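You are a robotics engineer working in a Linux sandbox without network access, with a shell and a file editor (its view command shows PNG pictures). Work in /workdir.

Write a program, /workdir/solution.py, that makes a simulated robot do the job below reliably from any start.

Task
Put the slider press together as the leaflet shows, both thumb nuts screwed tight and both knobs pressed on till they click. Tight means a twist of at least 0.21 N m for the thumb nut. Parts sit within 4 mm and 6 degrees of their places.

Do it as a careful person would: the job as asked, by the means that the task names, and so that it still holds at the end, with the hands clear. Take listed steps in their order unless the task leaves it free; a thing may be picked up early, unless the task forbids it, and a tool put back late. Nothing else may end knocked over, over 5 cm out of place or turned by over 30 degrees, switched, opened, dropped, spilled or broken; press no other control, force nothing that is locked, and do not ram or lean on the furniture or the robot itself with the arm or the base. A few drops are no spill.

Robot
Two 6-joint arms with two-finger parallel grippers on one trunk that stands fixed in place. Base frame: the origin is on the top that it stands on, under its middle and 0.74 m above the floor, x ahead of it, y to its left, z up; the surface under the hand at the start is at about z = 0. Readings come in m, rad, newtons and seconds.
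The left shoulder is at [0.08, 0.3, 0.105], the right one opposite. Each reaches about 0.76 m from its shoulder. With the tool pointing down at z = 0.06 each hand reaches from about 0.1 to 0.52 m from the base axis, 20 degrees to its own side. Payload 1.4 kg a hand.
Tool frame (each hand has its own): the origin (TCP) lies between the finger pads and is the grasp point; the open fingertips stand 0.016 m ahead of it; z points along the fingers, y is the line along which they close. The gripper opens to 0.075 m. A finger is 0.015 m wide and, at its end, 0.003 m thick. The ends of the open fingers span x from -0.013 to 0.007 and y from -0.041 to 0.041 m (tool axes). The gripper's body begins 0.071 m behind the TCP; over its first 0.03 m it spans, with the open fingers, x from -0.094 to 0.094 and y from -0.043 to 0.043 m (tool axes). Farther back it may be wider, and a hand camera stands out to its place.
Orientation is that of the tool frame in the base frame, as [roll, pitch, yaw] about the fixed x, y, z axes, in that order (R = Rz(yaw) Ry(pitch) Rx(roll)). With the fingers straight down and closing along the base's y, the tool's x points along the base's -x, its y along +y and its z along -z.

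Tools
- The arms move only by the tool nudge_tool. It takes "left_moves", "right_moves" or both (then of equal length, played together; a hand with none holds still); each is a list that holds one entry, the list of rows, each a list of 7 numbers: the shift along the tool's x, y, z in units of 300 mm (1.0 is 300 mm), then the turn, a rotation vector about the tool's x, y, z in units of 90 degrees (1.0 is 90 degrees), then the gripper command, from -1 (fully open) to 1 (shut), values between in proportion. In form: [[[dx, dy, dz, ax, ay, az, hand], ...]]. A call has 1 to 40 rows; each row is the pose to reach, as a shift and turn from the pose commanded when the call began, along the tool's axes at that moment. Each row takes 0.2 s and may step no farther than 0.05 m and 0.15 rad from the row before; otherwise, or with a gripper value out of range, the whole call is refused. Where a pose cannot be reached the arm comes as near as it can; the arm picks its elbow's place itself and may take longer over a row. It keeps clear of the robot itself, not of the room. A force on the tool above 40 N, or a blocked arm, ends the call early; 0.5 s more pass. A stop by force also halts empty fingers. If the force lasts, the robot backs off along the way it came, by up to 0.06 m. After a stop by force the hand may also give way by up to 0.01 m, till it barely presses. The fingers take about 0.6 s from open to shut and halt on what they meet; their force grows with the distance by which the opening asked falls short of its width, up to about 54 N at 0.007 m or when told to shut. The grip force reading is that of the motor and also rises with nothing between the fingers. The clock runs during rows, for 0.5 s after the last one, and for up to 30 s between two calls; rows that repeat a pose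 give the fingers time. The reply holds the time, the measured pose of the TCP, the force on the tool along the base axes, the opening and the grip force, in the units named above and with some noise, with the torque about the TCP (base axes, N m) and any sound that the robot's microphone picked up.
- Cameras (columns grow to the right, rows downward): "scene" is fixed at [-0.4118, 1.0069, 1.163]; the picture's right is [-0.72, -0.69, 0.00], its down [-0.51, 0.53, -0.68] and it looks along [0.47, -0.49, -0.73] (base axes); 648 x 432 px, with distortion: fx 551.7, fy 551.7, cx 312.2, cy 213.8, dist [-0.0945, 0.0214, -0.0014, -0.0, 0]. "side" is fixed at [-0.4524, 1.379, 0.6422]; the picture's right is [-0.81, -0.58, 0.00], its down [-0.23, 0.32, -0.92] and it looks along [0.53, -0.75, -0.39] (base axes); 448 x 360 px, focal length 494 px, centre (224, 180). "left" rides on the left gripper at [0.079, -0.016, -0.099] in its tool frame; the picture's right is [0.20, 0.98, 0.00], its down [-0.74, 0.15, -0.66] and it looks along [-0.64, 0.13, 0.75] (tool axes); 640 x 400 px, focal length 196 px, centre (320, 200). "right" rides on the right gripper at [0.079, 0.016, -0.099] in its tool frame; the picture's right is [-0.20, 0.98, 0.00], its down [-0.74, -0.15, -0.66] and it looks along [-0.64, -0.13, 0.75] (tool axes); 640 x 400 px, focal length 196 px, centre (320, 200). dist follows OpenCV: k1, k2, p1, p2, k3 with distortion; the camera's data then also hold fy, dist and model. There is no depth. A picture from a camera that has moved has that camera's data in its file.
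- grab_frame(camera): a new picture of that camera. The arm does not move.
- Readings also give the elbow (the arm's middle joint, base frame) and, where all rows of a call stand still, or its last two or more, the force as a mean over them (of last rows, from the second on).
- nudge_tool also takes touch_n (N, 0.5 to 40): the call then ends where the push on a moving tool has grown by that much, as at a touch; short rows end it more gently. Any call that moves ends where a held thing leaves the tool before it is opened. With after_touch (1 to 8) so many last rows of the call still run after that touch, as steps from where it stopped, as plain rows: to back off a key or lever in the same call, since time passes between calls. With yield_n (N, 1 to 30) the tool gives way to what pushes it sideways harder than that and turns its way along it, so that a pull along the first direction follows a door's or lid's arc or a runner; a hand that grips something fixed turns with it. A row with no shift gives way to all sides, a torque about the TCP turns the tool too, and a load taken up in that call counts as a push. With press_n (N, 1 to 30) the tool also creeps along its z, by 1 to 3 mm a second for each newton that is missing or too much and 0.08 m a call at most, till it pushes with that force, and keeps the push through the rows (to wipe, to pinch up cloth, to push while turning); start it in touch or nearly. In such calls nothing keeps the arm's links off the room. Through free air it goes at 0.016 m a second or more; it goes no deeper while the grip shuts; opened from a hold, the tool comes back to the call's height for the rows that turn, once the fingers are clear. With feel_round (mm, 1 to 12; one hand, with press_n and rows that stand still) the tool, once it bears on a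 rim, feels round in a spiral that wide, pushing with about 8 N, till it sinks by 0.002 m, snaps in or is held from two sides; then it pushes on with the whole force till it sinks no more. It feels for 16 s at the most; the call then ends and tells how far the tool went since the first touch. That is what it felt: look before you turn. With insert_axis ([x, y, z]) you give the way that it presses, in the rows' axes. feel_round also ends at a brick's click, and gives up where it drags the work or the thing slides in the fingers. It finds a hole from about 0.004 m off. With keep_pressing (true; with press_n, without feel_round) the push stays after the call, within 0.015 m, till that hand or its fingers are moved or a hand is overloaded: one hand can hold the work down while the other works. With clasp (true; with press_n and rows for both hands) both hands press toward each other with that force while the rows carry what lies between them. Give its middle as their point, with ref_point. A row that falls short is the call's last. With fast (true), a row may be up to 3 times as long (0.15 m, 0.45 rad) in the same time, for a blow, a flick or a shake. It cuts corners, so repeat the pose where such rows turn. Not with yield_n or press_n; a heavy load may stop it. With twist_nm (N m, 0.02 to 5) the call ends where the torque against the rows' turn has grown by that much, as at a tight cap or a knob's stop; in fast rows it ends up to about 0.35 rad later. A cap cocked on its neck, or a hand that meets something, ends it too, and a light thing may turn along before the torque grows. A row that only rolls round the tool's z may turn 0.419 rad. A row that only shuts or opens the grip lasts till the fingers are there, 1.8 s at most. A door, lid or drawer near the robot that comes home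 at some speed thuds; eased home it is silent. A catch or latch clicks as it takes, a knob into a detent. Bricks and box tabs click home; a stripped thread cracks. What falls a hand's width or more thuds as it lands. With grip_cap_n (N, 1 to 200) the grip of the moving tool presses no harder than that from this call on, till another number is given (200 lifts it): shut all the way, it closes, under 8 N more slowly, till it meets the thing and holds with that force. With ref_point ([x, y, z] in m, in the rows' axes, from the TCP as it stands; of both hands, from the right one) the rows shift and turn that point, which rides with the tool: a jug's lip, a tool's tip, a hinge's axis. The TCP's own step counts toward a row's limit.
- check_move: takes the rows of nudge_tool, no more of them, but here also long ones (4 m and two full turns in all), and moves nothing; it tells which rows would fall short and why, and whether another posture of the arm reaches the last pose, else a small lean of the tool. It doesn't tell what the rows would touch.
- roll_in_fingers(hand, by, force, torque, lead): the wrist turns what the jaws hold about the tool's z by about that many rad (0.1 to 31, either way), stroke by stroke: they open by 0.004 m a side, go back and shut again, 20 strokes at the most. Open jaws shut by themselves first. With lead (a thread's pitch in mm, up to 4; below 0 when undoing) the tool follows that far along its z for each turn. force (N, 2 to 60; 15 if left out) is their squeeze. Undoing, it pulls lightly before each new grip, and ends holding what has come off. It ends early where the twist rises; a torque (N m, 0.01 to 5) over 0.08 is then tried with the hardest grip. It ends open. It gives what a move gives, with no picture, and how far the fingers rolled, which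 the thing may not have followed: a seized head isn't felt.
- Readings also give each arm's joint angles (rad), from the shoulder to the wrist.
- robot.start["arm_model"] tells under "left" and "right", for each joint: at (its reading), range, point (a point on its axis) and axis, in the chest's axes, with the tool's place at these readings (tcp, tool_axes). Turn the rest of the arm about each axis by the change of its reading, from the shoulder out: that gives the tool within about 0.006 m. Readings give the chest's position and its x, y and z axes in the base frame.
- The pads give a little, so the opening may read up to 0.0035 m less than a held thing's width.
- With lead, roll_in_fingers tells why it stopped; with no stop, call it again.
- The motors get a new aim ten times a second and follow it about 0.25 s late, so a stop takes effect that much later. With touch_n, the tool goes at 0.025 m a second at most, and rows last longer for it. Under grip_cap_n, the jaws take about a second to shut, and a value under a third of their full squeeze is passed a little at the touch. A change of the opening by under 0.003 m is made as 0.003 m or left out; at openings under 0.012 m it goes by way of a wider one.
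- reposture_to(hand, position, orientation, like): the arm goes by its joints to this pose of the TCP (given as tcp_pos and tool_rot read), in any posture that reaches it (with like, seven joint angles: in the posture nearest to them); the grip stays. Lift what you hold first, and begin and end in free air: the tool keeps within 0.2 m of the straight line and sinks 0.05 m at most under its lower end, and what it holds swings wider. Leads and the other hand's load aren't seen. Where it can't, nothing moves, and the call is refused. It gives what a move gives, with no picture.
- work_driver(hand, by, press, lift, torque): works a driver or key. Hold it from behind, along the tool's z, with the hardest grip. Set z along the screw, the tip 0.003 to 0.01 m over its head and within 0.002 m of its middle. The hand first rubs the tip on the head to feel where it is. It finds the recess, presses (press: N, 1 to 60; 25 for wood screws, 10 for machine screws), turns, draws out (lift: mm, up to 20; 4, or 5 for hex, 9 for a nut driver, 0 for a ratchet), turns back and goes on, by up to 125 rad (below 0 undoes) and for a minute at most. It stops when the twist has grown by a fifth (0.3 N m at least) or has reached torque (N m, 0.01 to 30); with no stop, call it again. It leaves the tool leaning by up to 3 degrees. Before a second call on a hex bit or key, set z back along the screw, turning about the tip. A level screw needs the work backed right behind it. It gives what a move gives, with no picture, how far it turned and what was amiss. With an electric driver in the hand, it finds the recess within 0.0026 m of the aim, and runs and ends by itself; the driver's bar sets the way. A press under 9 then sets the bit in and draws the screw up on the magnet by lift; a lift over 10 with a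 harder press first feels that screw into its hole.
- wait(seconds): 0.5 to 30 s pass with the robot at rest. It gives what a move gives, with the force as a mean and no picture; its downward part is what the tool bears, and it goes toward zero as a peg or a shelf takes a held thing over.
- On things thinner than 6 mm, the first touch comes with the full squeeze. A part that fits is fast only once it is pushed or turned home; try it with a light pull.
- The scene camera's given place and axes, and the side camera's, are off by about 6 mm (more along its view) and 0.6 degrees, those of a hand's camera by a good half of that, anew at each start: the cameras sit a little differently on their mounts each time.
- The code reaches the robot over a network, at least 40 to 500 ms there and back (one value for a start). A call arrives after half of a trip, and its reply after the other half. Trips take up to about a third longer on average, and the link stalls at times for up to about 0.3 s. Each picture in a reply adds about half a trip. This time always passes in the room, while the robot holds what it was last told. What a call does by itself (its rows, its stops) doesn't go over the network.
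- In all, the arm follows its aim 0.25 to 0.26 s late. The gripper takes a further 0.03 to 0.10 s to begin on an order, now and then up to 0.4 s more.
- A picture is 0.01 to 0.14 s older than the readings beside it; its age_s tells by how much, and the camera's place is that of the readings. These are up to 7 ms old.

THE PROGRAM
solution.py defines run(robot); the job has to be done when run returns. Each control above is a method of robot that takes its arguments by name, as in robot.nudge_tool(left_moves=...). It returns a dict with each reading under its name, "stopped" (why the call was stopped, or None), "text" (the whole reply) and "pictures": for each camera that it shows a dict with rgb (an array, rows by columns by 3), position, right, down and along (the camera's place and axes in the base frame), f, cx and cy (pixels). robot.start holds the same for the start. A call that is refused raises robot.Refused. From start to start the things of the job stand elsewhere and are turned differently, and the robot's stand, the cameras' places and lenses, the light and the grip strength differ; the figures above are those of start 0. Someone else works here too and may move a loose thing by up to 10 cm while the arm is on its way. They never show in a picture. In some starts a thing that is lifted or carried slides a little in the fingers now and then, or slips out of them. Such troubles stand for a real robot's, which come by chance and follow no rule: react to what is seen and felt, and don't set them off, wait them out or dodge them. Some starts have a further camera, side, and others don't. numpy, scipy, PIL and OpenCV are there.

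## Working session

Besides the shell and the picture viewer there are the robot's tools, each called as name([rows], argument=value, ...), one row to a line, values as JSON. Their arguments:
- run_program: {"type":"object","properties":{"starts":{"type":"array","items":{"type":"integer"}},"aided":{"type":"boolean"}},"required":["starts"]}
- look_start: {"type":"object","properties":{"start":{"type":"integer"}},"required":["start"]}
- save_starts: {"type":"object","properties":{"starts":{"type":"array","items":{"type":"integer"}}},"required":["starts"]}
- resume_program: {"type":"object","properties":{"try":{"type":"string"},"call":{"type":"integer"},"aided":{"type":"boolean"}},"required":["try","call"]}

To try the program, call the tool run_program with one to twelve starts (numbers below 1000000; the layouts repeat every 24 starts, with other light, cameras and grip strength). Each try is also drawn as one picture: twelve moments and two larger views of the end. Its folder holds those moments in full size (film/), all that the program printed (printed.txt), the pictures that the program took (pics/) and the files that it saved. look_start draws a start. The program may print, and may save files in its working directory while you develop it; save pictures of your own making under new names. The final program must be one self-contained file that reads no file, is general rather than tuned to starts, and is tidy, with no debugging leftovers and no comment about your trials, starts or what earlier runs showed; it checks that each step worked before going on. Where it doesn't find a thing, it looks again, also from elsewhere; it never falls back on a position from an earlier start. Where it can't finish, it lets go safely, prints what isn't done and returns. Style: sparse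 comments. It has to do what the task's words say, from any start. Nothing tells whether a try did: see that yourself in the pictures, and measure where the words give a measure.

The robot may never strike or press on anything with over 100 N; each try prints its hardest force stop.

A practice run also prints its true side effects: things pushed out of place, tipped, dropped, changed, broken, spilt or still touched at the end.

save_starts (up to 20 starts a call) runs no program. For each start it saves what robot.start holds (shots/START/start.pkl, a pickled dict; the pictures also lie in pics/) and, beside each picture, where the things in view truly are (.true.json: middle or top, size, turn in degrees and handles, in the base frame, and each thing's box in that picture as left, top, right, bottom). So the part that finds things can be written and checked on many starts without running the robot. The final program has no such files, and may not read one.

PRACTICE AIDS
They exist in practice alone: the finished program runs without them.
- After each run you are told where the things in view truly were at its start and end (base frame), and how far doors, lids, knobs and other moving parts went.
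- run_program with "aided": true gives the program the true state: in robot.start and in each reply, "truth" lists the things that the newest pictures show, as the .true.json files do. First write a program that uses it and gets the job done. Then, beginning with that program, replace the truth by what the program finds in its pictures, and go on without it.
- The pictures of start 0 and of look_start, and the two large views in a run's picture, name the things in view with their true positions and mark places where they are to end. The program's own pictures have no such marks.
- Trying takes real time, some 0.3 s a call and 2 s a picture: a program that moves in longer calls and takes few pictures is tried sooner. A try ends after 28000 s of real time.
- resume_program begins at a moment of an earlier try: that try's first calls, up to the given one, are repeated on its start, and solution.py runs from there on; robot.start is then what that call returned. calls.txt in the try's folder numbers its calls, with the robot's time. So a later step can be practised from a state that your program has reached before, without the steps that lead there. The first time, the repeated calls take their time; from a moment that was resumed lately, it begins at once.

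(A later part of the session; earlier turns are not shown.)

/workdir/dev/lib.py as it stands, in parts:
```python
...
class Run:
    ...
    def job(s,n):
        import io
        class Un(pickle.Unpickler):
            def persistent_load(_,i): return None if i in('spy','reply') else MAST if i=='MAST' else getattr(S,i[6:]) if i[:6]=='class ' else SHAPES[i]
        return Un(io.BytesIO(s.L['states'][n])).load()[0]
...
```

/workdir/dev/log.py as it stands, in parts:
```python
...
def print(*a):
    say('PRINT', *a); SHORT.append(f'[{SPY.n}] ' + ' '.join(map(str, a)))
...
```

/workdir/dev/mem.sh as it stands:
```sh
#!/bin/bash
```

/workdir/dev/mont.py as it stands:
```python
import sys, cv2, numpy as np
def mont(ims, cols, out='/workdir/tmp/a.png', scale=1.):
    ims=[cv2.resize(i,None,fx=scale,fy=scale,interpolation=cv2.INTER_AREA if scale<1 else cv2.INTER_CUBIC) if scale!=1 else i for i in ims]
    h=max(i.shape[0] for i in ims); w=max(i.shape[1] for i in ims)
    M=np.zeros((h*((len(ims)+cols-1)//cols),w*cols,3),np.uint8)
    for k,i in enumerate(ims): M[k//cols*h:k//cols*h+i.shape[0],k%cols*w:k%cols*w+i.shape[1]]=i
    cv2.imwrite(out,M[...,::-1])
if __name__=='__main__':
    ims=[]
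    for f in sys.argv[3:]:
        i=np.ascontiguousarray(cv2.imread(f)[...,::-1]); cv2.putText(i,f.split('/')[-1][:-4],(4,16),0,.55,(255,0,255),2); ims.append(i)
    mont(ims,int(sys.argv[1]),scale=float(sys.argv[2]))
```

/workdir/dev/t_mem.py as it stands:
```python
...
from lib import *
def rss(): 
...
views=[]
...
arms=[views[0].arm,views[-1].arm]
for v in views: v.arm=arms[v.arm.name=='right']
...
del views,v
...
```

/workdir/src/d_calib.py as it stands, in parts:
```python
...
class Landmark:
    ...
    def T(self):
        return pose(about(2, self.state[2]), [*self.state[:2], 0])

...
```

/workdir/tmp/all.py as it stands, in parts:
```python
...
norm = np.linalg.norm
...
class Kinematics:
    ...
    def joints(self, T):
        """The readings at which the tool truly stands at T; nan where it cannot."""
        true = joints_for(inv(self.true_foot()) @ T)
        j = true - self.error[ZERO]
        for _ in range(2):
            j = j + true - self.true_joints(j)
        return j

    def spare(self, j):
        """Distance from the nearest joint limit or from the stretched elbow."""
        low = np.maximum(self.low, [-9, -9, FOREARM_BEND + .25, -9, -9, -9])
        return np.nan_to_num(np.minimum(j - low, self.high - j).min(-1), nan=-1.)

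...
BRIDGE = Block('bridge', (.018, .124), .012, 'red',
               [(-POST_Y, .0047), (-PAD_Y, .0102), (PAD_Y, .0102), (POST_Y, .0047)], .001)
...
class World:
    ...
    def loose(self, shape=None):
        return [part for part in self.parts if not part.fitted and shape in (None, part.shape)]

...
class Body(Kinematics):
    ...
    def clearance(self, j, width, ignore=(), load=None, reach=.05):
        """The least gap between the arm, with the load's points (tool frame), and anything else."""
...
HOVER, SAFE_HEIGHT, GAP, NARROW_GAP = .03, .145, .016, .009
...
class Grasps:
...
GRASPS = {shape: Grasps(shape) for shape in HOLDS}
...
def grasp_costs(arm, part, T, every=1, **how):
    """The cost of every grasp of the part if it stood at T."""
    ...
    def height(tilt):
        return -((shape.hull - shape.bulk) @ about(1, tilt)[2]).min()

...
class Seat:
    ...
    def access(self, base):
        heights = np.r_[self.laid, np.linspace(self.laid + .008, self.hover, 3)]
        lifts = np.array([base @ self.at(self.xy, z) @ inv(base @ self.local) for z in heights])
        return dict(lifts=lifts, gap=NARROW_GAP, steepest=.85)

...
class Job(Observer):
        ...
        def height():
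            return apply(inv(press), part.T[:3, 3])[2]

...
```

```bash
cd /workdir; cat dev/log.py dev/lib.py dev/build.py dev/ed.py dev/t_mem.py dev/mem.sh
```

```text
import pickle, time, traceback, io, glob, functools, builtins
np.set_printoptions(precision=1, suppress=True, linewidth=220)
TRUE = {'forming disc': DISC, 'forming ring': RING, 'plunger': PLUNGER, 'thumb nut': NUT, 'guide bush': BUSH, 'press knob': KNOB, 'press bridge': BRIDGE}
LOG = dict(calls=[], looks=[], fits=[], states={})
TXT, SHORT, DEPTH, LAST = [], [], [0], []
SH = {v.name: v for v in list(globals().values()) if isinstance(v, (Round, Block))}
RESUME, T0 = None, time.time()
CLASSES = {k: v for k, v in globals().items() if isinstance(v, type)}
class Spy:
    def __init__(s, robot):
        s.r, s.start, s.Refused, s.n, s.truth, s.all, s.t = robot, robot.start, robot.Refused, 0, [], [], 0
        s.note(robot.start)
    def note(s, r):
        if r.get('truth'): s.truth = r['truth']; s.all += r['truth']
        s.t = r.get('time', s.t)
    def __getattr__(s, name):
        def call(**kw):
            r = getattr(s.r, name)(**kw); s.n += 1; s.note(r)
            LOG['calls'].append((s.n, name, kw, {k: v for k, v in r.items() if k not in ('pictures', 'truth')}))
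            extra = {k: v for k, v in r.items() if v is not None and k not in s.start and k not in ('truth', 'taken') and 'allow a turn' not in k and 'mean force' not in k}
            if extra or r.get('stopped'): say('!!', name, r.get('stopped'), extra)
            return r
        return call
def say(*a):
    TXT.append(f'{SPY.n:4d} {SPY.t:5.0f} {time.time() - T0:5.0f} ' + ' ' * DEPTH[0] + ' '.join(map(str, a)))
def print(*a):
    say('PRINT', *a); SHORT.append(f'[{SPY.n}] ' + ' '.join(map(str, a)))
def mm(A, B):
    x = motion(A, B); return np.r_[x[:3] * 1e3, np.degrees(x[3:])].round(1)
def lo(T):
    return f'{T[:3, 3] * 1e3} tilt {np.degrees(T[:2, 2])}'
def true_frame():
    B = [t for t in SPY.all if t['name'] == 'press base']
    return pose(about(2, wrap(2 * deg(B[-1]['yaw'] + 90)) / 2), [*B[-1]['centre'][:2], 0]) if B else None
def true_of(part, base):
    F = true_frame()
    if F is None or base is None: return ''
    c = apply(inv(base), part.middle)
    t = [(norm(apply(inv(F), t['centre']) - c), k) for k, t in enumerate(SPY.truth) if TRUE.get(t['name']) is part.shape]
    if not t: return 'true ?'
    t = SPY.truth[min(t)[1]]
    return f"true-est {1e3 * (apply(inv(F), t['centre']) - c)} t{t['tilt']}"
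def nm(x):
    if isinstance(x, Thing): return f'{x.shape.name}@{x.centre * 1e3}t{np.degrees(angle_between(x.axis, UP)):.0f}'
    if isinstance(x, (Arm, Seat)): return x.name
    if isinstance(x, Move):
        G = x.part.T @ x.grasp
        return f'{x.arm.name} {nm(x.part)} cost {x.cost:.1f} steep {np.degrees(np.arccos(-G[2, 2])):.0f} at {1e3 * apply(x.grasp, ANCHOR)} open {x.opening:.3f}' + (f' -> {lo(x.release)}' if x.release is not None else '')
    if isinstance(x, (Exception, int)): return repr(x)
    return ''
def trace(cls, name, after=None, head=True):
    f = getattr(cls, name)
    def g(s, *a, **k):
        if head: say(name, *map(nm, a)); DEPTH[0] += 1
        LAST.clear(); t0 = time.process_time()
        try:
            r = f(s, *a, **k)
            if after: after(s, r, *a)
            return r
        finally:
            DEPTH[0] -= head
            if time.process_time() - t0 > 15: say(f'({name} cpu {time.process_time() - t0:.0f})')
    setattr(cls, name, g)
_look, _fit, _agree, _best = Arm.look, fit, agreement, best_move
def look(s):
    v = _look(s); v.n = s.robot.n
    LOG['looks'].append(dict(n=v.n, arm=s.name, j=v.j, swung=v.swung, width=v.width, f=v.f, centre=v.centre, truth=s.robot.truth, in_hand=s.in_hand if s.held else None,
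        held=s.held.shape.name if s.held else None, error=s.error.copy(), seat=s.camera_seat.copy(), things=[(t.shape.name, t.T.copy(), t is s.held) for t in s.world.things]))
    return v
Arm.look = look
def fit(things, views, *a, **k):
    before = [t.T.copy() for t in things]; r = _fit(things, views, *a, **k)
    if len(views) == 1: LOG['fits'].append(dict(n=[v.n for v in views], C=[v.C.copy() for v in views], things=[(t.shape.name, b, t.T.copy()) for t, b in zip(things, before)]))
    return r
def agreement(*a, **k):
    r = _agree(*a, **k); LAST.append(round(float(r), 2)); return r
def best_move(*a):
    t0 = time.process_time(); m = _best(*a); say('move', nm(m), f'cpu {time.process_time() - t0:.0f}'); return m
def parts_line(s, *a):
    W = s.world
    for p in W.loose(): say('part', nm(p), f'{p.likeness:.2f}', true_of_any(p, W.base))
    say('missing', [x.name for x in W.missing()])
def true_of_any(p, base):
    now, SPY.truth = SPY.truth, SPY.all[-600:]
    r = true_of(p, base); SPY.truth = now; return r
trace(Observer, 'survey', parts_line)
def after_inspect(s, r, part):
    for p in s.world.loose(part.shape): say('now', nm(p), f'{p.likeness:.2f}', true_of_any(p, s.world.base))
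    say('missing', [x.name for x in s.world.missing()])
trace(Observer, 'inspect', after_inspect)
_still, _held, _press = Observer.still_there, Observer.measure_held, Observer.measure_press
def still_there(s, part, views, *a):
    T = part.T; LAST.clear(); r = _still(s, part, views, *a); say('still', part.shape.name, r, LAST, mm(T, part.T), true_of(part, s.world.base)); return r
def measure_held(s, view):
    a = view.arm; T = a.in_hand; LAST.clear()
    try: return _held(s, view)
    finally: say('held', LAST[:1], max(LAST), len(LAST), mm(T, a.in_hand), f'w {a.width * 1e3:.1f}')
def measure_press(s, view, *a):
    LAST.clear(); r = _press(s, view, *a); say('press', LAST, mm(s.world.base, r)); return r
Observer.still_there, Observer.measure_held, Observer.measure_press = still_there, measure_held, measure_press
trace(Observer, 'sight', lambda s, r, arm: say('SIGHT', lo(r[1]), true_of(arm.held, r[0]), 'F', arm.reply[arm.name + '_ft_force']), False)
trace(Observer, 'locate', lambda s, r, part, seat, view: say('LOCATE', LAST, r is not None and lo(r), r is not None and true_of(Thing(part.shape, r), np.eye(4))), False)
trace(Arm, 'settle', lambda s, r, goal, *a: say('settle', mm(s.tool_pose(goal), s.tool_pose(s.j))), False)
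trace(Arm, 'bear_down', lambda s, r, j, f: say('bear', f, r, 'F', s.reply[s.name + '_ft_force'], lo(inv(s.world.base) @ s.held.T)), False)
trace(Arm, 'set_grip', lambda s, r, o: say(f'grip {o * 1e3:.0f} -> {s.width * 1e3:.1f}', s.reply[s.name + '_grip_force']), False)
for name in 'close_on put_down insert leave tighten press_home recover finish'.split(): trace(Job, name)
class Pk(pickle.Pickler):
    def persistent_id(s, o):
        if isinstance(o, Spy): return 'spy'
        if isinstance(o, (Round, Block)) and SH.get(o.name) is o: return o.name
        if o is MAST: return 'MAST'
        if isinstance(o, type) and CLASSES.get(o.__name__) is o: return 'class ' + o.__name__
        if isinstance(o, dict) and 'pictures' in o: return 'reply'
class Un(pickle.Unpickler):
    def persistent_load(s, i):
        return SPY if i == 'spy' else MAST if i == 'MAST' else SPY.start if i == 'reply' else CLASSES[i[6:]] if i[:6] == 'class ' else SH[i]
def dump(job):
    b = io.BytesIO(); Pk(b).dump((job, SPY.all[-100:])); LOG['states'][SPY.n] = b.getvalue()
_advance = Job.advance
def advance(s, seat):
    dump(s); say('=== advance', seat.name); return _advance(s, seat)
Job.advance = advance
_run, _Job = run, Job
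def run(robot):
    global SPY, Job
    SPY = Spy(robot); t0 = time.process_time()
    try:
        if RESUME:
            name, SPY.n = RESUME
            job, SPY.all = Un(io.BytesIO(pickle.load(open(glob.glob(f'/workdir/runs/{name}*/log.pkl')[0], 'rb'))['states'][SPY.n])).load()
            job.work = lambda: [job.fill(seat) for seat in job.seats if not seat.done]
            class Job(_Job):
                def __new__(cls, robot): return job
        _run(SPY)
    except BaseException:
        say(traceback.format_exc()); SHORT.append(f'[{SPY.n}] ' + traceback.format_exc()[-500:])
    open('log.txt', 'w').write('\n'.join(TXT) + '\n'); pickle.dump(LOG, open('log.pkl', 'wb'))
    builtins.print('\n'.join(SHORT)[-1200:] + f'\ncalls {SPY.n} t {SPY.t:.0f} cpu {time.process_time() - t0:.0f}')
import glob,pickle,sys,time,types
import numpy as np
np.set_printoptions(precision=2,suppress=True,linewidth=220)
src=''.join(open(f).read() for f in sorted(glob.glob('/workdir/src/[a-y]_*.py')))
open('/workdir/tmp/all.py','w').write(src)
sys.path.insert(0,'/workdir/tmp')
import all as S
from all import *
from mont import mont
import os
if os.path.exists('/workdir/tmp/a.png'): os.remove('/workdir/tmp/a.png')
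def load_old(run):
    D=pickle.load(open(f'/workdir/runs/{run}/log.pkl','rb'))
    arms=[Kinematics(D['start'],h) for h in('left','right')]; views=[]
    for l in D['log']:
        a=arms[l['hand']=='right']; a.read(l['r']); views.append(View(a,l['pic']))
    for a in arms:
        c=a.camera_seat.copy(); seat_camera(a,[v for v in views if v.arm is a]); print('seat',1e3*(a.camera_seat-c)[:3,3])
    return D,arms,views

SHAPES={v.name:v for v in vars(S).values() if isinstance(v,(Round,Block))}
START0=pickle.load(open('/workdir/shots/0/start.pkl','rb'))
class Run:
    def __init__(s,name):
        s.dir=glob.glob(f'/workdir/runs/{name}*')[0]; s.L=pickle.load(open(s.dir+'/log.pkl','rb')); s.looks={l['n']:l for l in s.L['looks']}
    def view(s,n,final=False):
        l=s.looks[n]; a=Kinematics(START0,l['arm']); k=[x for x in s.L['looks'] if x['arm']==l['arm']][-1] if final else l
        a.error=k['error'].copy(); a.camera_seat=k['seat']; a.j,a.swung,a.width=l['j'],l['swung'],l['width']
        f=sorted([f for f in glob.glob(s.dir+'/pics/*.png') if '/000_' not in f],key=lambda f:int(f.split('/')[-1].split('_')[0]))[sorted(s.looks).index(n)-len(s.looks)]
        raw=np.ascontiguousarray(cv2.imread(f)[...,::-1]); v=View(a,dict(rgb=raw,f=l['f'],cx=l['centre'][0]+.5,cy=l['centre'][1]+.5)); v.n=n; v.raw=raw; return v
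    def things(s,n): return [Thing(SHAPES[a],T) for a,T,_ in s.looks[n]['things'] if a in SHAPES]
    def job(s,n):
        import io
        class Un(pickle.Unpickler):
            def persistent_load(_,i): return None if i in('spy','reply') else MAST if i=='MAST' else getattr(S,i[6:]) if i[:6]=='class ' else SHAPES[i]
        return Un(io.BytesIO(s.L['states'][n])).load()[0]
    def fits(s,n): return [f for f in s.L['fits'] if n in f['n']]
def crop(v,c,h,things=(),size=420,step=.002,gamma=1,hide=True):
    d=norm(c-v.eye); z=(c-v.eye)/d; x=unit(np.cross(z,v.C[:3,1])); y=np.cross(z,x); q=np.linspace(-h,h,size)
    if np.abs(v.C[2,2])<.7 or v.eye[2]>0: x=unit(np.cross(z,UP)); y=np.cross(z,x)
    else: x=unit(np.cross(z,-UP)); y=np.cross(z,x)
    im=cv2.remap(v.raw,*v.project(c+q[None,:,None]*x+q[:,None,None]*y).astype(np.float32).transpose(2,0,1),cv2.INTER_CUBIC)
    im=(255*(im/255)**gamma).astype(np.uint8)
    for t in things:
        X,m=t.shape.outline(apply(inv(t.T),v.eye)); W=apply(t.T,X)
        if hide:
            ok=v.sees(W)
            for o in things:
                if o is not t: ok&=~o.hides(W,v.eye)
            W=W[ok]
        W=W-v.eye; W=W/(W@z)[:,None]*d
        for a,b in np.c_[W@x,W@y]/h*(size-1)/2+(size-1)/2:
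            if abs(a)<3e3 and abs(b)<3e3: cv2.circle(im,(int(round(a)),int(round(b))),1,(0,255,0),-1)
    cv2.putText(im,str(getattr(v,'n','')),(4,16),0,.55,(255,0,255),2)
    return im
def show_fit(R,n,k,h=None,c=None,**kw):
    v=R.view(n); f=R.fits(n)[k]; v.C=f['C'][f['n'].index(n)]; th=[Thing(SHAPES[a],T) for a,_,T in f['things']]
    return crop(v,th[0].middle if c is None else apply(th[0].T,c),h or 1.3*max(th[0].shape.radius,th[0].shape.height/2),th,**kw)
TRUE = {'forming disc': DISC, 'forming ring': RING, 'plunger': PLUNGER, 'thumb nut': NUT, 'guide bush': BUSH, 'press knob': KNOB, 'press bridge': BRIDGE}
def survey_data(run):
    """arms, marks, views, truth (in my frame) of a run's first survey"""
    d=glob.glob(f'/workdir/runs/{run}*')[0]; D=pickle.load(open(d+'/log.pkl','rb'))
    if 'log' in D:
        D,arms,views=load_old(d.split('/')[-1]); tr=[t for l in D['log'] for t in l['truth']]
        marks=find_landmarks(views); calibrate(arms,marks,views,(30,20,12,6,3,3))
    else:
        R=Run(run); ns=sorted(R.looks)[:26 if int(run[:3])<22 else 30]; views=[R.view(n,True) for n in ns]; arms=[views[0].arm,views[-1].arm]
        for v in views: v.arm=arms[v.arm.name=='right']
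        tr=[t for n in ns for t in R.looks[n]['truth']]
        marks=find_landmarks(views); calibrate(arms,marks,views,(20,12,6,3,3))
    tr=list({(t['name'],*np.round(t['centre'],2)):t for t in tr}.values())
    B=[t for t in tr if t['name']=='press base'][0]; G=marks[0].T@inv(pose(about(2,deg(B['yaw']+90)),[*B['centre'][:2],0]))
    for t in tr: t['c']=apply(G,t['centre'])
    return arms,marks,views,tr
def cached(run):
    f=f'/workdir/tmp/sv_{run}.pkl'
    if not os.path.exists(f):
        x=survey_data(run)
        for v in x[2]: v.maps={}; v.rgb=None; v.free=v.free.astype(np.uint8)
        pickle.dump(x,open(f,'wb'))
    x=pickle.load(open(f,'rb'))
    for v in x[2]: v.rgb=store(cv2.GaussianBlur(v.raw.astype(np.float32),(0,0),.7)); v.free=store(1.*(v.free>0))
    return x
import glob,sys
src=''.join(open(f).read() for f in sorted(glob.glob('/workdir/src/[a-y]_*.py')))
for f in sys.argv[1:]: src+='\n\n'+open(f).read()
open('/workdir/solution.py','w').write(src); compile(src,'s','exec'); print(len(src.splitlines()),'lines')
def sub(f,a,b):
    f=__import__('glob').glob('/workdir/src/'+f+'_*.py')[0] if len(f)==1 else f
    s=open(f).read(); assert s.count(a)==1,(f,s.count(a),a); open(f,'w').write(s.replace(a,b))
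def cut(f,a,b,new):
    """replace from a up to (not including) b"""
    f=__import__('glob').glob('/workdir/src/'+f+'_*.py')[0] if len(f)==1 else f
    s=open(f).read(); assert s.count(a)==1,(f,s.count(a),a); i=s.index(a); j=s.index(b,i) if b else len(s); open(f,'w').write(s[:i]+new+s[j:])
import tracemalloc
from lib import *
def rss(): 
print('import',rss())
R=Run('024_start104'); ns=sorted(R.looks)[:30]; J=R.job(66); tracemalloc.start(); print('log',rss())
views=[]
for n in ns: views.append(R.view(n,True)); views[-1].raw=None
arms=[views[0].arm,views[-1].arm]
for v in views: v.arm=arms[v.arm.name=='right']
print('views',rss())
marks=find_landmarks(views); print('marks',rss()); calibrate(arms,marks,views,(20,12,6,3,3)); print('cal',rss())
W=World(); W.arms=arms; W.set_base(marks[0].T); W.boards=[Thing(Block('board',m.half,BOARD_TOP),m.T) for m in marks[1:]]
W.fixed.append(find_leaflet(views)); print('leaf',rss()); find_parts(views,W); print('parts',rss(),W.missing(),sum(len(s.outlines) for s in SHAPES.values() if isinstance(s,Round)))
del views,v
for k in (0,2,4,7,9,11): best_move(J.world,J.seats[k]); print('plan',rss())
#!/bin/bash
```

```bash
cd /workdir/dev; sed -i "s/J=R.job(66)/J=R.job(min(R.L['states']))/" t_mem.py; time python3 t_mem.py
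```

```text
import ([99, 50, 49], 0, 0)
log ([122, 71, 49], 0, 0)
views ([188, 128, 53], 51, 59)
marks ([207, 145, 55], 66, 75)
cal ([207, 145, 56], 66, 66)
leaf ([207, 147, 56], 66, 71)
parts ([247, 190, 56], 92, 110) [] 1615
plan ([247, 190, 56], 5, 92)
plan ([247, 190, 56], 5, 15)
plan ([247, 190, 56], 5, 18)
plan ([247, 190, 56], 5, 19)
plan ([247, 190, 56], 5, 27)
plan ([247, 190, 56], 5, 15)
real	1m5.613s
user	1m7.170s
sys	0m0.232s
```

```bash
cd /workdir; cat dev/t_plan.py dev/t_find.py; cut -c1-220 runs/024_start96/log.txt | tail -30
```

```text
from t_find import *
def body_world(run):
    W,views,tr,d=world_of(run); old=W.arms; W.arms=[]; fixed=W.fixed
    for a in old:
        b=Body(START0,a.name,W); b.error=a.error; b.camera_seat=a.camera_seat
    W.fixed=fixed; W.parts=[Thing(SHAPES[n],T) for n,T in pickle.load(open(f'/workdir/tmp/parts_{run}.pkl','rb'))]
    return W
def sim(run):
    W=body_world(run); out=f'{run[-2:]}({int(run.split("start")[-1])%24 if "start" in run else 1}) '; t0=time.time()
    for k,shape in enumerate(KIT):
        seat=Seat(shape,(1 if KIT.index(shape)==k else -1)*(-1 if W.base[1,3]>0 else 1)); s=''
        for n in range(7):
            parts=[p for p in W.parts if p.shape is shape and not p.fitted]
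            if not parts: s+='?'; break
            G=GRASPS[shape]
            try: m=best_move(W,seat)
            except Trouble: m=types.SimpleNamespace(cost=np.inf,part=parts[0])
            if np.isinf(m.cost):
                s+='INF'; m.part.T=W.base@seat.local; m.part.fitted=True; break
            if n or m.release is not None or m.cost>EASY: s+=f'{m.arm.name[0]}{np.degrees(np.arccos(-(m.part.T@m.grasp)[2,2])):.0f}'
            if m.release is None:
                m.part.T=W.base@seat.local; m.part.fitted=True; s+=f'={m.cost:.0f}' if m.cost>EASY else ''; break
            m.part.T=m.rest; t=np.degrees(angle_between(m.release[:3,2],UP)); s+='>'+(f'(t{t:.0f})' if t>1 else '')
        if s: out+=f'{shape.name[-4:]} {s}; '
    return out+f'[{time.time()-t0:.0f}s]'
if __name__=='__main__':
    import multiprocessing as mp
    cv2.setNumThreads(1)
    runs=[d.split('/')[-1] for d in sorted(glob.glob('/workdir/runs/02[12]*'))]+['007_start20','011']
    if sys.argv[1:]: runs=[r for r in runs if r[-2:] in sys.argv[1:]]
    with mp.Pool(2) as P:
        for o in P.imap(sim,runs): print(o,flush=True)
from lib import *
def world_of(run):
    arms,marks,views,tr=cached(run); W=World(); W.arms=arms; W.set_base(marks[0].T)
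    W.boards=[Thing(Block('board',m.half,BOARD_TOP),m.T) for m in marks[1:]]
    L=find_leaflet(views); t=[t for t in tr if t['name']=='leaflet'][0]
    d=motion(pose(about(2,deg(t['yaw']+90)),[*t['c'][:2],0])@pose(p=[-.107,0,0]),L.T@inv(TO_BODY)); W.fixed.append(L)
    return W,views,tr,d
def one(run):
    t0=time.time(); W,views,tr,d=world_of(run); t1=time.time()
    find_parts(views,W); miss=W.missing()
    out=f'{run[-2:]} leaf {(d[:2]*1e3).round()} {np.degrees(d[5]):.1f} t {t1-t0:.0f} {time.time()-t1:.0f} miss {[s.name for s in miss]} '
    for p in W.parts:
        t=min([t for t in tr if TRUE.get(t['name']) is p.shape],key=lambda t:norm(t['c']-p.middle)); sc=p.likeness; tilt=np.degrees(angle_between(p.axis,UP))
        e=1e3*norm(t['c']-p.middle)
        if 0<sc<.85 or e>2.5 or abs(tilt-t['tilt'])>2.5: out+=f"{p.shape.name[-4:]} {sc:.2f} {e:.0f}"+(f" t{tilt:.0f}/{t['tilt']}" if tilt>1.5 or t['tilt'] else '')+'; '
    pickle.dump(([(p.shape.name,p.T) for p in W.parts]),open(f'/workdir/tmp/parts_{run}.pkl','wb'))
    return out
if __name__=='__main__':
    import multiprocessing as mp
    cv2.setNumThreads(1)
    runs=[d.split('/')[-1] for d in sorted(glob.glob('/workdir/runs/02[12]*'))]+['007_start20','011']
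    if sys.argv[1:]: runs=[r for r in runs if r[-2:] in sys.argv[1:]]
    with mp.Pool(2) as P:
        for o in P.imap(one,runs): print(o,flush=True)
 293   607  1197 === advance bridge
 293   607  1199 PRINT bridge: no hand can take a bridge to the press
 293   607  1199 recover Trouble('no hand can take a bridge to the press') bridge
 293   607  1199 === advance bridge
 293   607  1200 PRINT bridge: no hand can take a bridge to the press
 293   607  1200 recover Trouble('no hand can take a bridge to the press') bridge
 293   607  1200 === advance bridge
 293   607  1203 PRINT bridge: no hand can take a bridge to the press
 293   607  1203 recover Trouble('no hand can take a bridge to the press') bridge
 293   607  1203  survey
 349   722  1293   still bridge True [0.84] [-0.6 -0.6  0.5 -0.1  0.1 -0.3] true-est [-0.5 -0.2  1.8] t0
 349   722  1293   still bush True [0.81] [-0.5  0.2 -0.  -0.  -0.  -0. ] true-est [ 0.6 -0.3  0.5] t0
 349   722  1293   still bush True [0.82] [-0.7  0.3 -0.2  0.  -0.  -0. ] true-est [ 0.5 -0.5  0.6] t0
 349   722  1294   still thumb nut True [0.8] [-0.3 -0.4 -0.2  0.  -0.   0. ] true-est [-0.1 -0.   1.2] t0
 349   722  1294   still knob True [0.64] [-0.2 -0.1 -0.4  0.  -0.1  0. ] true-est [ 0.7 -0.2  1.6] t0
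 349   722  1294   still thumb nut True [0.77] [-0.5 -0.4 -0.1 -0.  -0.   0. ] true-est [-0.1  0.1  1.1] t0
 349   722  1294   still knob True [0.54] [-0.2  0.5 -0.   0.  -0.   0. ] true-est [-0.8 -0.2 -1.5] t180
 349   722  1294   part bridge@[511.5 671.7  11.8]t0 1.15 true-est [-1.1 -0.7  2.2] t0
 349   722  1294   part bush@[285.1 442.2  21.3]t0 1.23 true-est [ 0.1 -0.1  0.5] t0
 349   722  1294   part bush@[139.1 514.7  13.4]t0 1.12 true-est [-0.2 -0.2  0.4] t0
 349   722  1294   part thumb nut@[ 276.  -235.5   17.1]t0 1.09 true-est [-0.4 -0.4  1.1] t0
 349   722  1294   part knob@[466.4 315.6  19.9]t0 1.04 true-est [ 0.5 -0.2  1.1] t0
 349   722  1294   part thumb nut@[ 403.1 -239.7   17.2]t0 0.91 true-est [-0.6 -0.4  1. ] t0
 349   722  1294   part knob@[ 112.9 -202.5   14.5]t180 0.90 true-est [-1.   0.3 -1.5] t180
 349   722  1294   missing []
 349   722  1294 === advance bridge
 349   722  1295 PRINT bridge: no hand can take a bridge to the press
 349   722  1295 PRINT Stopped: the bridge could not be fitted.
 349   722  1295 finish
 350   730  1299 PRINT Not done: bridge, right thumb nut, left thumb nut, right bush, left bush, right knob, left knob.
```

```bash
cd /workdir/dev; cat > t_b96.py <<'E'
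from lib import *
R=Run('024_start96'); print(sorted(R.L['states']))
J=R.job(234); W=J.world; seat=[s for s in J.seats if s.shape is BRIDGE][0]; p=W.loose(BRIDGE)[0]
print(p.T, W.base, [ (t.shape.name,t.middle) for t in W.things if norm(t.middle-p.middle)<.3])
G=GRASPS[BRIDGE]
for a in W.arms:
    print(a.name,a.error[:6]*1e3,a.error[6:12])
    for gap in (GAP,NARROW_GAP):
      for steep in (1.35,1.5):
        c=grasp_costs(a,p,p.T,gap=gap,steepest=steep)
        i=np.argwhere(np.isfinite(c))
        print(gap,steep,[(G.along[h],G.height[h],G.width[h],round(np.degrees(G.pitch[h])),s,round(c[h,s],1)) for h,s in i][:20])
    c=grasp_costs(a,p,W.base@seat.local,**seat.access(W.base)); i=np.argwhere(np.isfinite(c))
    print('seat',[(G.along[h],G.height[h],G.width[h],round(np.degrees(G.pitch[h])),s,round(c[h,s],1)) for h,s in i][:40])
a=W.arms[0]
P=p.T@G.poses
j=a.joints(P); sp=a.spare(j)
for h,s in np.argwhere((sp>0)&(-P[...,2,2]>.1)):
    print(G.along[h],G.height[h],G.width[h],round(np.degrees(G.pitch[h])),s,j[h,s],sp[h,s].round(3),a.clearance(j[h,s],G.width[h]+.009)*1e3)
E
python3 t_b96.py | cut -c1-1500 | head -120
```

```text
[74, 98, 123, 153, 182, 209, 234, 293, 349]
[[ 0.96  0.29  0.    0.51]
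 [-0.29  0.96 -0.01  0.67]
 [-0.    0.    1.    0.01]
 [ 0.    0.    0.    1.  ]] [[ 1.    0.01  0.    0.35]
 [-0.01  1.    0.    0.25]
 [ 0.    0.    1.    0.  ]
 [ 0.    0.    0.    1.  ]] [('board', array([0.39, 0.56, 0.  ])), ('bridge', array([0.51, 0.67, 0.01]))]
left [ -1.56  -1.42   1.94  -1.62 -24.12  -4.26] [-0.01  0.02  0.02 -0.01  0.01  0.03]
0.016 1.35 []
0.016 1.5 []
0.009 1.35 []
0.009 1.5 []
seat [(np.float64(0.0), np.float64(0.0085), np.float64(0.036), -22, np.int64(0), np.float64(0.4)), (np.float64(0.0), np.float64(0.0085), np.float64(0.036), -15, np.int64(0), np.float64(0.3)), (np.float64(0.0), np.float64(0.0085), np.float64(0.036), -15, np.int64(1), np.float64(0.6)), (np.float64(0.0), np.float64(0.0085), np.float64(0.036), -7, np.int64(0), np.float64(0.2)), (np.float64(0.0), np.float64(0.0085), np.float64(0.036), -7, np.int64(1), np.float64(0.4)), (np.float64(0.0), np.float64(0.0085), np.float64(0.036), 0, np.int64(0), np.float64(0.3)), (np.float64(0.0), np.float64(0.0085), np.float64(0.036), 0, np.int64(1), np.float64(0.3)), (np.float64(0.0), np.float64(0.0085), np.float64(0.036), 7, np.int64(0), np.float64(0.4)), (np.float64(0.0), np.float64(0.0085), np.float64(0.036), 7, np.int64(1), np.float64(0.2)), (np.float64(0.0), np.float64(0.0085), np.float64(0.036), 15, np.int64(0), np.float64(0.6)), (np.float64(0.0), np.float64(0.0085), np.float64(0.036), 15, np.int64(1), np.float64(0.3)), (np.float64(0.0), np.float64(0.0085), np.float64(0.036), 22, np.int64(1), np.float64(0.5)), (np.float64(0.0), np.float64(0.0085), np.float64(0.036), 30, np.int64(1), np.float64(0.7)), (np.float64(0.0), np.float64(0.0085), np.float64(0.036), 38, np.int64(1), np.float64(1.1)), (np.float64(0.0), np.float64(0.0085), np.float64(0.036), 45, np.int64(1), np.float64(1.6)), (np.float64(0.0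), np.float64(0.011), np.float64(0.036), -30, np.int64(0), np.float64(0.8)), (np.float64(0.0), np.fl
right [  1.56   1.42  -2.24   1.97 -12.42  -1.6 ] [-0.    0.    0.01  0.04 -0.01  0.04]
0.016 1.35 []
0.016 1.5 []
0.009 1.35 []
0.009 1.5 []
seat [(np.float64(-0.062), np.float64(0.0085), np.float64(0.036), 45, np.int64(0), np.float64(3.6)), (np.float64(-0.062), np.float64(0.011), np.float64(0.036), 45, np.int64(0), np.float64(3.7))]
0.0 0.0085 0.036 38 0 [0.62 0.97 0.85 0.75 0.4  0.52] 0.364 [-2.2]
0.0 0.0085 0.036 45 0 [0.6  0.86 1.13 0.47 0.48 0.48] 0.641 [-2.34]
0.0 0.0085 0.036 53 0 [0.57 0.79 1.34 0.21 0.56 0.44] 0.848 [-13.02]
0.0 0.0085 0.036 60 0 [ 0.55  0.76  1.5  -0.05  0.63  0.38] 0.908 [-24.03]
0.0 0.0085 0.036 68 0 [ 0.53  0.75  1.64 -0.33  0.69  0.3 ] 0.843 [-42.77]
0.0 0.0085 0.036 75 0 [ 0.51  0.78  1.73 -0.62  0.75  0.19] 0.791 [-60.94]
0.0 0.0085 0.036 82 0 [ 0.49  0.85  1.79 -0.92  0.78  0.07] 0.619 [-78.21]
0.0 0.011 0.036 38 0 [0.62 0.97 0.85 0.76 0.4  0.52] 0.355 [0.3]
0.0 0.011 0.036 45 0 [0.59 0.86 1.13 0.48 0.48 0.48] 0.635 [0.16]
0.0 0.011 0.036 53 0 [0.57 0.79 1.33 0.22 0.56 0.44] 0.844 [-10.52]
0.0 0.011 0.036 60 0 [ 0.55  0.75  1.5  -0.04  0.63  0.38] 0.907 [-24.47]
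0.0 0.011 0.036 68 0 [ 0.53  0.75  1.63 -0.32  0.69  0.3 ] 0.843 [-40.27]
0.0 0.011 0.036 75 0 [ 0.51  0.78  1.73 -0.61  0.75  0.19] 0.79 [-58.44]
0.0 0.011 0.036 82 0 [ 0.49  0.84  1.79 -0.91  0.78  0.07] 0.625 [-75.71]
-0.022 0.0085 0.036 30 0 [0.62 1.03 0.7  0.97 0.32 0.56] 0.205 [-2.02]
-0.022 0.0085 0.036 38 0 [0.59 0.88 1.03 0.68 0.41 0.54] 0.538 [-2.29]
-0.022 0.0085 0.036 45 0 [0.57 0.79 1.26 0.43 0.49 0.51] 0.769 [-2.44]
-0.022 0.0085 0.036 53 0 [0.54 0.73 1.44 0.18 0.58 0.47] 0.954 [-13.12]
-0.022 0.0085 0.036 60 0 [ 0.52  0.7   1.6  -0.08  0.65  0.4 ] 0.883 [-24.12]
-0.022 0.0085 0.036 68 0 [ 0.49  0.7   1.72 -0.35  0.72  0.32] 0.814 [-42.87]
-0.022 0.0085 0.036 75 0 [ 0.47  0.74  1.82 -0.64  0.78  0.21] 0.758 [-61.04]
-0.022 0.0085 0.036 82 0 [ 0.46  0.81  1.87 -0.95  0.82  0.08] 0.582 [-78.31]
-0.022 0.011 0.036 30 0 [0.62 1.03 0.68 0.98 0.32 0.56] 0.192 [0.48]
-0.022 0.011 0.036 38 0 [0.59 0.88 1.02 0.69 0.41 0.54] 0.53 [0.21]
-0.022 0.011 0.036 45 0 [0.57 0.79 1.25 0.44 0.49 0.51] 0.763 [0.06]
-0.022 0.011 0.036 53 0 [0.54 0.73 1.44 0.19 0.58 0.47] 0.95 [-10.62]
-0.022 0.011 0.036 60 0 [ 0.52  0.7   1.6  -0.07  0.65  0.4 ] 0.883 [-24.38]
-0.022 0.011 0.036 68 0 [ 0.49  0.7   1.72 -0.34  0.72  0.32] 0.814 [-40.37]
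-0.022 0.011 0.036 75 0 [ 0.47  0.73  1.82 -0.64  0.78  0.21] 0.758 [-58.54]
-0.022 0.011 0.036 82 0 [ 0.46  0.8   1.88 -0.95  0.82  0.08] 0.589 [-75.81]
0.022 0.0085 0.036 38 0 [0.65 1.11 0.6  0.86 0.38 0.49] 0.112 [2.65]
0.022 0.0085 0.036 45 0 [0.62 0.94 0.98 0.53 0.46 0.46] 0.489 [-3.17]
0.022 0.0085 0.036 53 0 [0.6  0.86 1.22 0.25 0.54 0.42] 0.728 [-22.1]
0.022 0.0085 0.036 60 0 [ 0.58  0.81  1.4  -0.02  0.6   0.36] 0.909 [-23.93]
0.022 0.0085 0.036 68 0 [ 0.56  0.8   1.54 -0.3   0.67  0.28] 0.87 [-42.68]
0.022 0.0085 0.036 75 0 [ 0.54  0.83  1.64 -0.58  0.72  0.18] 0.821 [-60.84]
0.022 0.0085 0.036 82 0 [ 0.53  0.89  1.71 -0.88  0.75  0.07] 0.66 [-78.11]
0.022 0.011 0.036 38 0 [0.64 1.11 0.59 0.87 0.38 0.49] 0.098 [3.3]
0.022 0.011 0.036 45 0 [0.62 0.94 0.97 0.54 0.46 0.46] 0.482 [-0.67]
0.022 0.011 0.036 53 0 [0.6  0.85 1.21 0.26 0.54 0.42] 0.723 [-19.6]
0.022 0.011 0.036 60 0 [ 0.58  0.81  1.4  -0.01  0.61  0.36] 0.906 [-24.57]
0.022 0.011 0.036 68 0 [ 0.56  0.8   1.54 -0.29  0.67  0.28] 0.87 [-40.18]
0.022 0.011 0.036 75 0 [ 0.54  0.82  1.64 -0.58  0.72  0.18] 0.821 [-58.34]
0.022 0.011 0.036 82 0 [ 0.53  0.88  1.71 -0.87  0.75  0.07] 0.666 [-75.61]
-0.062 0.0085 0.036 22 0 [0.6  1.   0.73 1.08 0.26 0.61] 0.241 [-1.95]
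-0.062 0.0085 0.036 30 0 [0.57 0.85 1.04 0.82 0.34 0.61] 0.551 [-2.33]
-0.062 0.0085 0.036 38 0 [0.54 0.75 1.27 0.6  0.44 0.59] 0.775 [-2.6]
-0.062 0.0085 0.036 45 0 [0.51 0.68 1.45 0.37 0.53 0.56] 0.96 [-2.75]
-0.062 0.0085 0.036 53 0 [0.48 0.63 1.61 0.14 0.62 0.52] 0.92 [-13.29]
-0.062 0.0085 0.036 60 0 [ 0.45  0.61  1.75 -0.1   0.7   0.46] 0.834 [-24.3]
-0.062 0.0085 0.036 68 0 [ 0.43  0.62  1.86 -0.38  0.78  0.37] 0.758 [-43.05]
-0.062 0.0085 0.036 75 0 [ 0.4   0.67  1.95 -0.68  0.84  0.25] 0.694 [-61.21]
-0.062 0.0085 0.036 82 0 [ 0.39  0.75  2.01 -1.01  0.89  0.11] 0.529 [-78.48]
-0.062 0.011 0.036 22 0 [0.6  1.   0.72 1.1  0.26 0.61] 0.229 [0.55]
-0.062 0.011 0.036 30 0 [0.57 0.85 1.03 0.83 0.34 0.61] 0.543 [0.17]
-0.062 0.011 0.036 38 0 [0.54 0.74 1.26 0.61 0.44 0.59] 0.769 [-0.1]
-0.062 0.011 0.036 45 0 [0.51 0.67 1.45 0.38 0.53 0.56] 0.955 [-0.25]
-0.062 0.011 0.036 53 0 [0.48 0.63 1.61 0.15 0.62 0.52] 0.919 [-10.79]
-0.062 0.011 0.036 60 0 [ 0.45  0.61  1.74 -0.09  0.7   0.46] 0.834 [-24.2]
-0.062 0.011 0.036 68 0 [ 0.43  0.62  1.86 -0.37  0.78  0.37] 0.757 [-40.55]
-0.062 0.011 0.036 75 0 [ 0.4   0.66  1.95 -0.67  0.84  0.25] 0.694 [-58.71]
-0.062 0.011 0.036 82 0 [ 0.39  0.74  2.01 -1.    0.89  0.11] 0.536 [-75.98]
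0.062 0.0085 0.036 45 0 [0.67 1.17 0.54 0.72 0.43 0.42] 0.048 [-3.17]
0.062 0.0085 0.036 53 0 [0.65 1.01 0.94 0.36 0.5  0.38] 0.45 [-22.1]
0.062 0.0085 0.036 60 0 [0.63 0.93 1.17 0.06 0.57 0.32] 0.684 [-23.75]
0.062 0.0085 0.036 68 0 [ 0.61  0.91  1.34 -0.22  0.62  0.25] 0.85 [-42.5]
0.062 0.0085 0.036 75 0 [ 0.59  0.92  1.46 -0.51  0.66  0.16] 0.871 [-60.67]
0.062 0.0085 0.036 82 0 [ 0.58  0.97  1.53 -0.79  0.69  0.05] 0.746 [-77.94]
0.062 0.011 0.036 45 0 [0.67 1.17 0.52 0.73 0.43 0.42] 0.033 [-0.67]
0.062 0.011 0.036 53 0 [0.65 1.   0.93 0.37 0.5  0.38] 0.444 [-19.6]
0.062 0.011 0.036 60 0 [0.63 0.93 1.17 0.07 0.57 0.32] 0.68 [-24.75]
0.062 0.011 0.036 68 0 [ 0.61  0.9   1.34 -0.22  0.62  0.25] 0.848 [-40.]
0.062 0.011 0.036 75 0 [ 0.59  0.92  1.46 -0.5   0.66  0.16] 0.871 [-58.17]
0.062 0.011 0.036 82 0 [ 0.58  0.96  1.53 -0.78  0.69  0.05] 0.752 [-75.44]
0.0 0.0115 0.067 -53 1 [ 0.97  1.03  1.07  0.63 -0.85  2.02] 0.042 [-22.12]
0.0 0.0115 0.067 -45 1 [ 0.95  1.04  0.96  0.8  -0.73  1.99] 0.072 [-12.87]
0.0 0.0115 0.067 -38 1 [ 0.93  1.07  0.83  0.96 -0.6   1.98] 0.083 [-4.88]
0.0 0.0115 0.067 -30 1 [ 0.9   1.14  0.63  1.14 -0.48  1.98] 0.083 [-2.96]
0.0 0.0115 0.067 45 0 [ 0.84  1.15  0.51  1.05 -0.69 -1.02] 0.021 [-0.24]
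0.0 0.0115 0.067 53 0 [ 0.87  1.03  0.81  0.8  -0.81 -0.99] 0.316 [-8.56]
0.0 0.0115 0.067 60 0 [ 0.91  0.97  1.    0.59 -0.93 -0.95] 0.506 [-20.01]
0.0 0.0115 0.067 68 0 [ 0.93  0.94  1.15  0.35 -1.05 -0.86] 0.487 [-38.78]
0.0 0.0115 0.067 75 0 [ 0.96  0.93  1.29  0.05 -1.16 -0.72] 0.38 [-56.99]
0.0 0.0115 0.067 82 0 [ 0.98  0.96  1.41 -0.35 -1.24 -0.49] 0.294 [-74.31]
0.0 0.013 0.067 -53 1 [ 0.97  1.03  1.07  0.64 -0.85  2.02] 0.042 [-20.62]
0.0 0.013 0.067 -45 1 [ 0.95  1.04  0.96  0.8  -0.73  1.99] 0.072 [-11.37]
0.0 0.013 0.067 -38 1 [ 0.93  1.07  0.82  0.96 -0.6   1.98] 0.083 [-3.38]
0.0 0.013 0.067 -30 1 [ 0.9   1.14  0.62  1.15 -0.48  1.98] 0.083 [-1.46]
0.0 0.013 0.067 45 0 [ 0.84  1.16  0.5   1.06 -0.69 -1.02] 0.01 [0.94]
0.0 0.013 0.067 53 0 [ 0.87  1.03  0.8   0.81 -0.81 -0.99] 0.311 [-7.11]
0.0 0.013 0.067 60 0 [ 0.9   0.97  0.99  0.59 -0.93 -0.95] 0.503 [-19.58]
0.0 0.013 0.067 68 0 [ 0.93  0.94  1.15  0.36 -1.05 -0.86] 0.487 [-37.28]
0.0 0.013 0.067 75 0 [ 0.96  0.93  1.29  0.06 -1.16 -0.72] 0.38 [-55.49]
0.0 0.013 0.067 82 0 [ 0.98  0.95  1.41 -0.35 -1.24 -0.49] 0.294 [-72.81]
0.0 0.0145 0.067 -53 1 [ 0.97  1.03  1.07  0.64 -0.85  2.02] 0.042 [-19.12]
0.0 0.0145 0.067 -45 1 [ 0.95  1.04  0.96  0.81 -0.73  1.99] 0.071 [-9.87]
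0.0 0.0145 0.067 -38 1 [ 0.93  1.07  0.82  0.97 -0.6   1.98] 0.083 [-1.88]
0.0 0.0145 0.067 -30 1 [ 0.9   1.14  0.61  1.15 -0.48  1.98] 0.083 [0.04]
0.0 0.0145 0.067 53 0 [ 0.87  1.03  0.8   0.82 -0.81 -0.99] 0.306 [-5.64]
0.0 0.0145 0.067 60 0 [ 0.9   0.97  0.99  0.6  -0.93 -0.95] 0.499 [-19.59]
```

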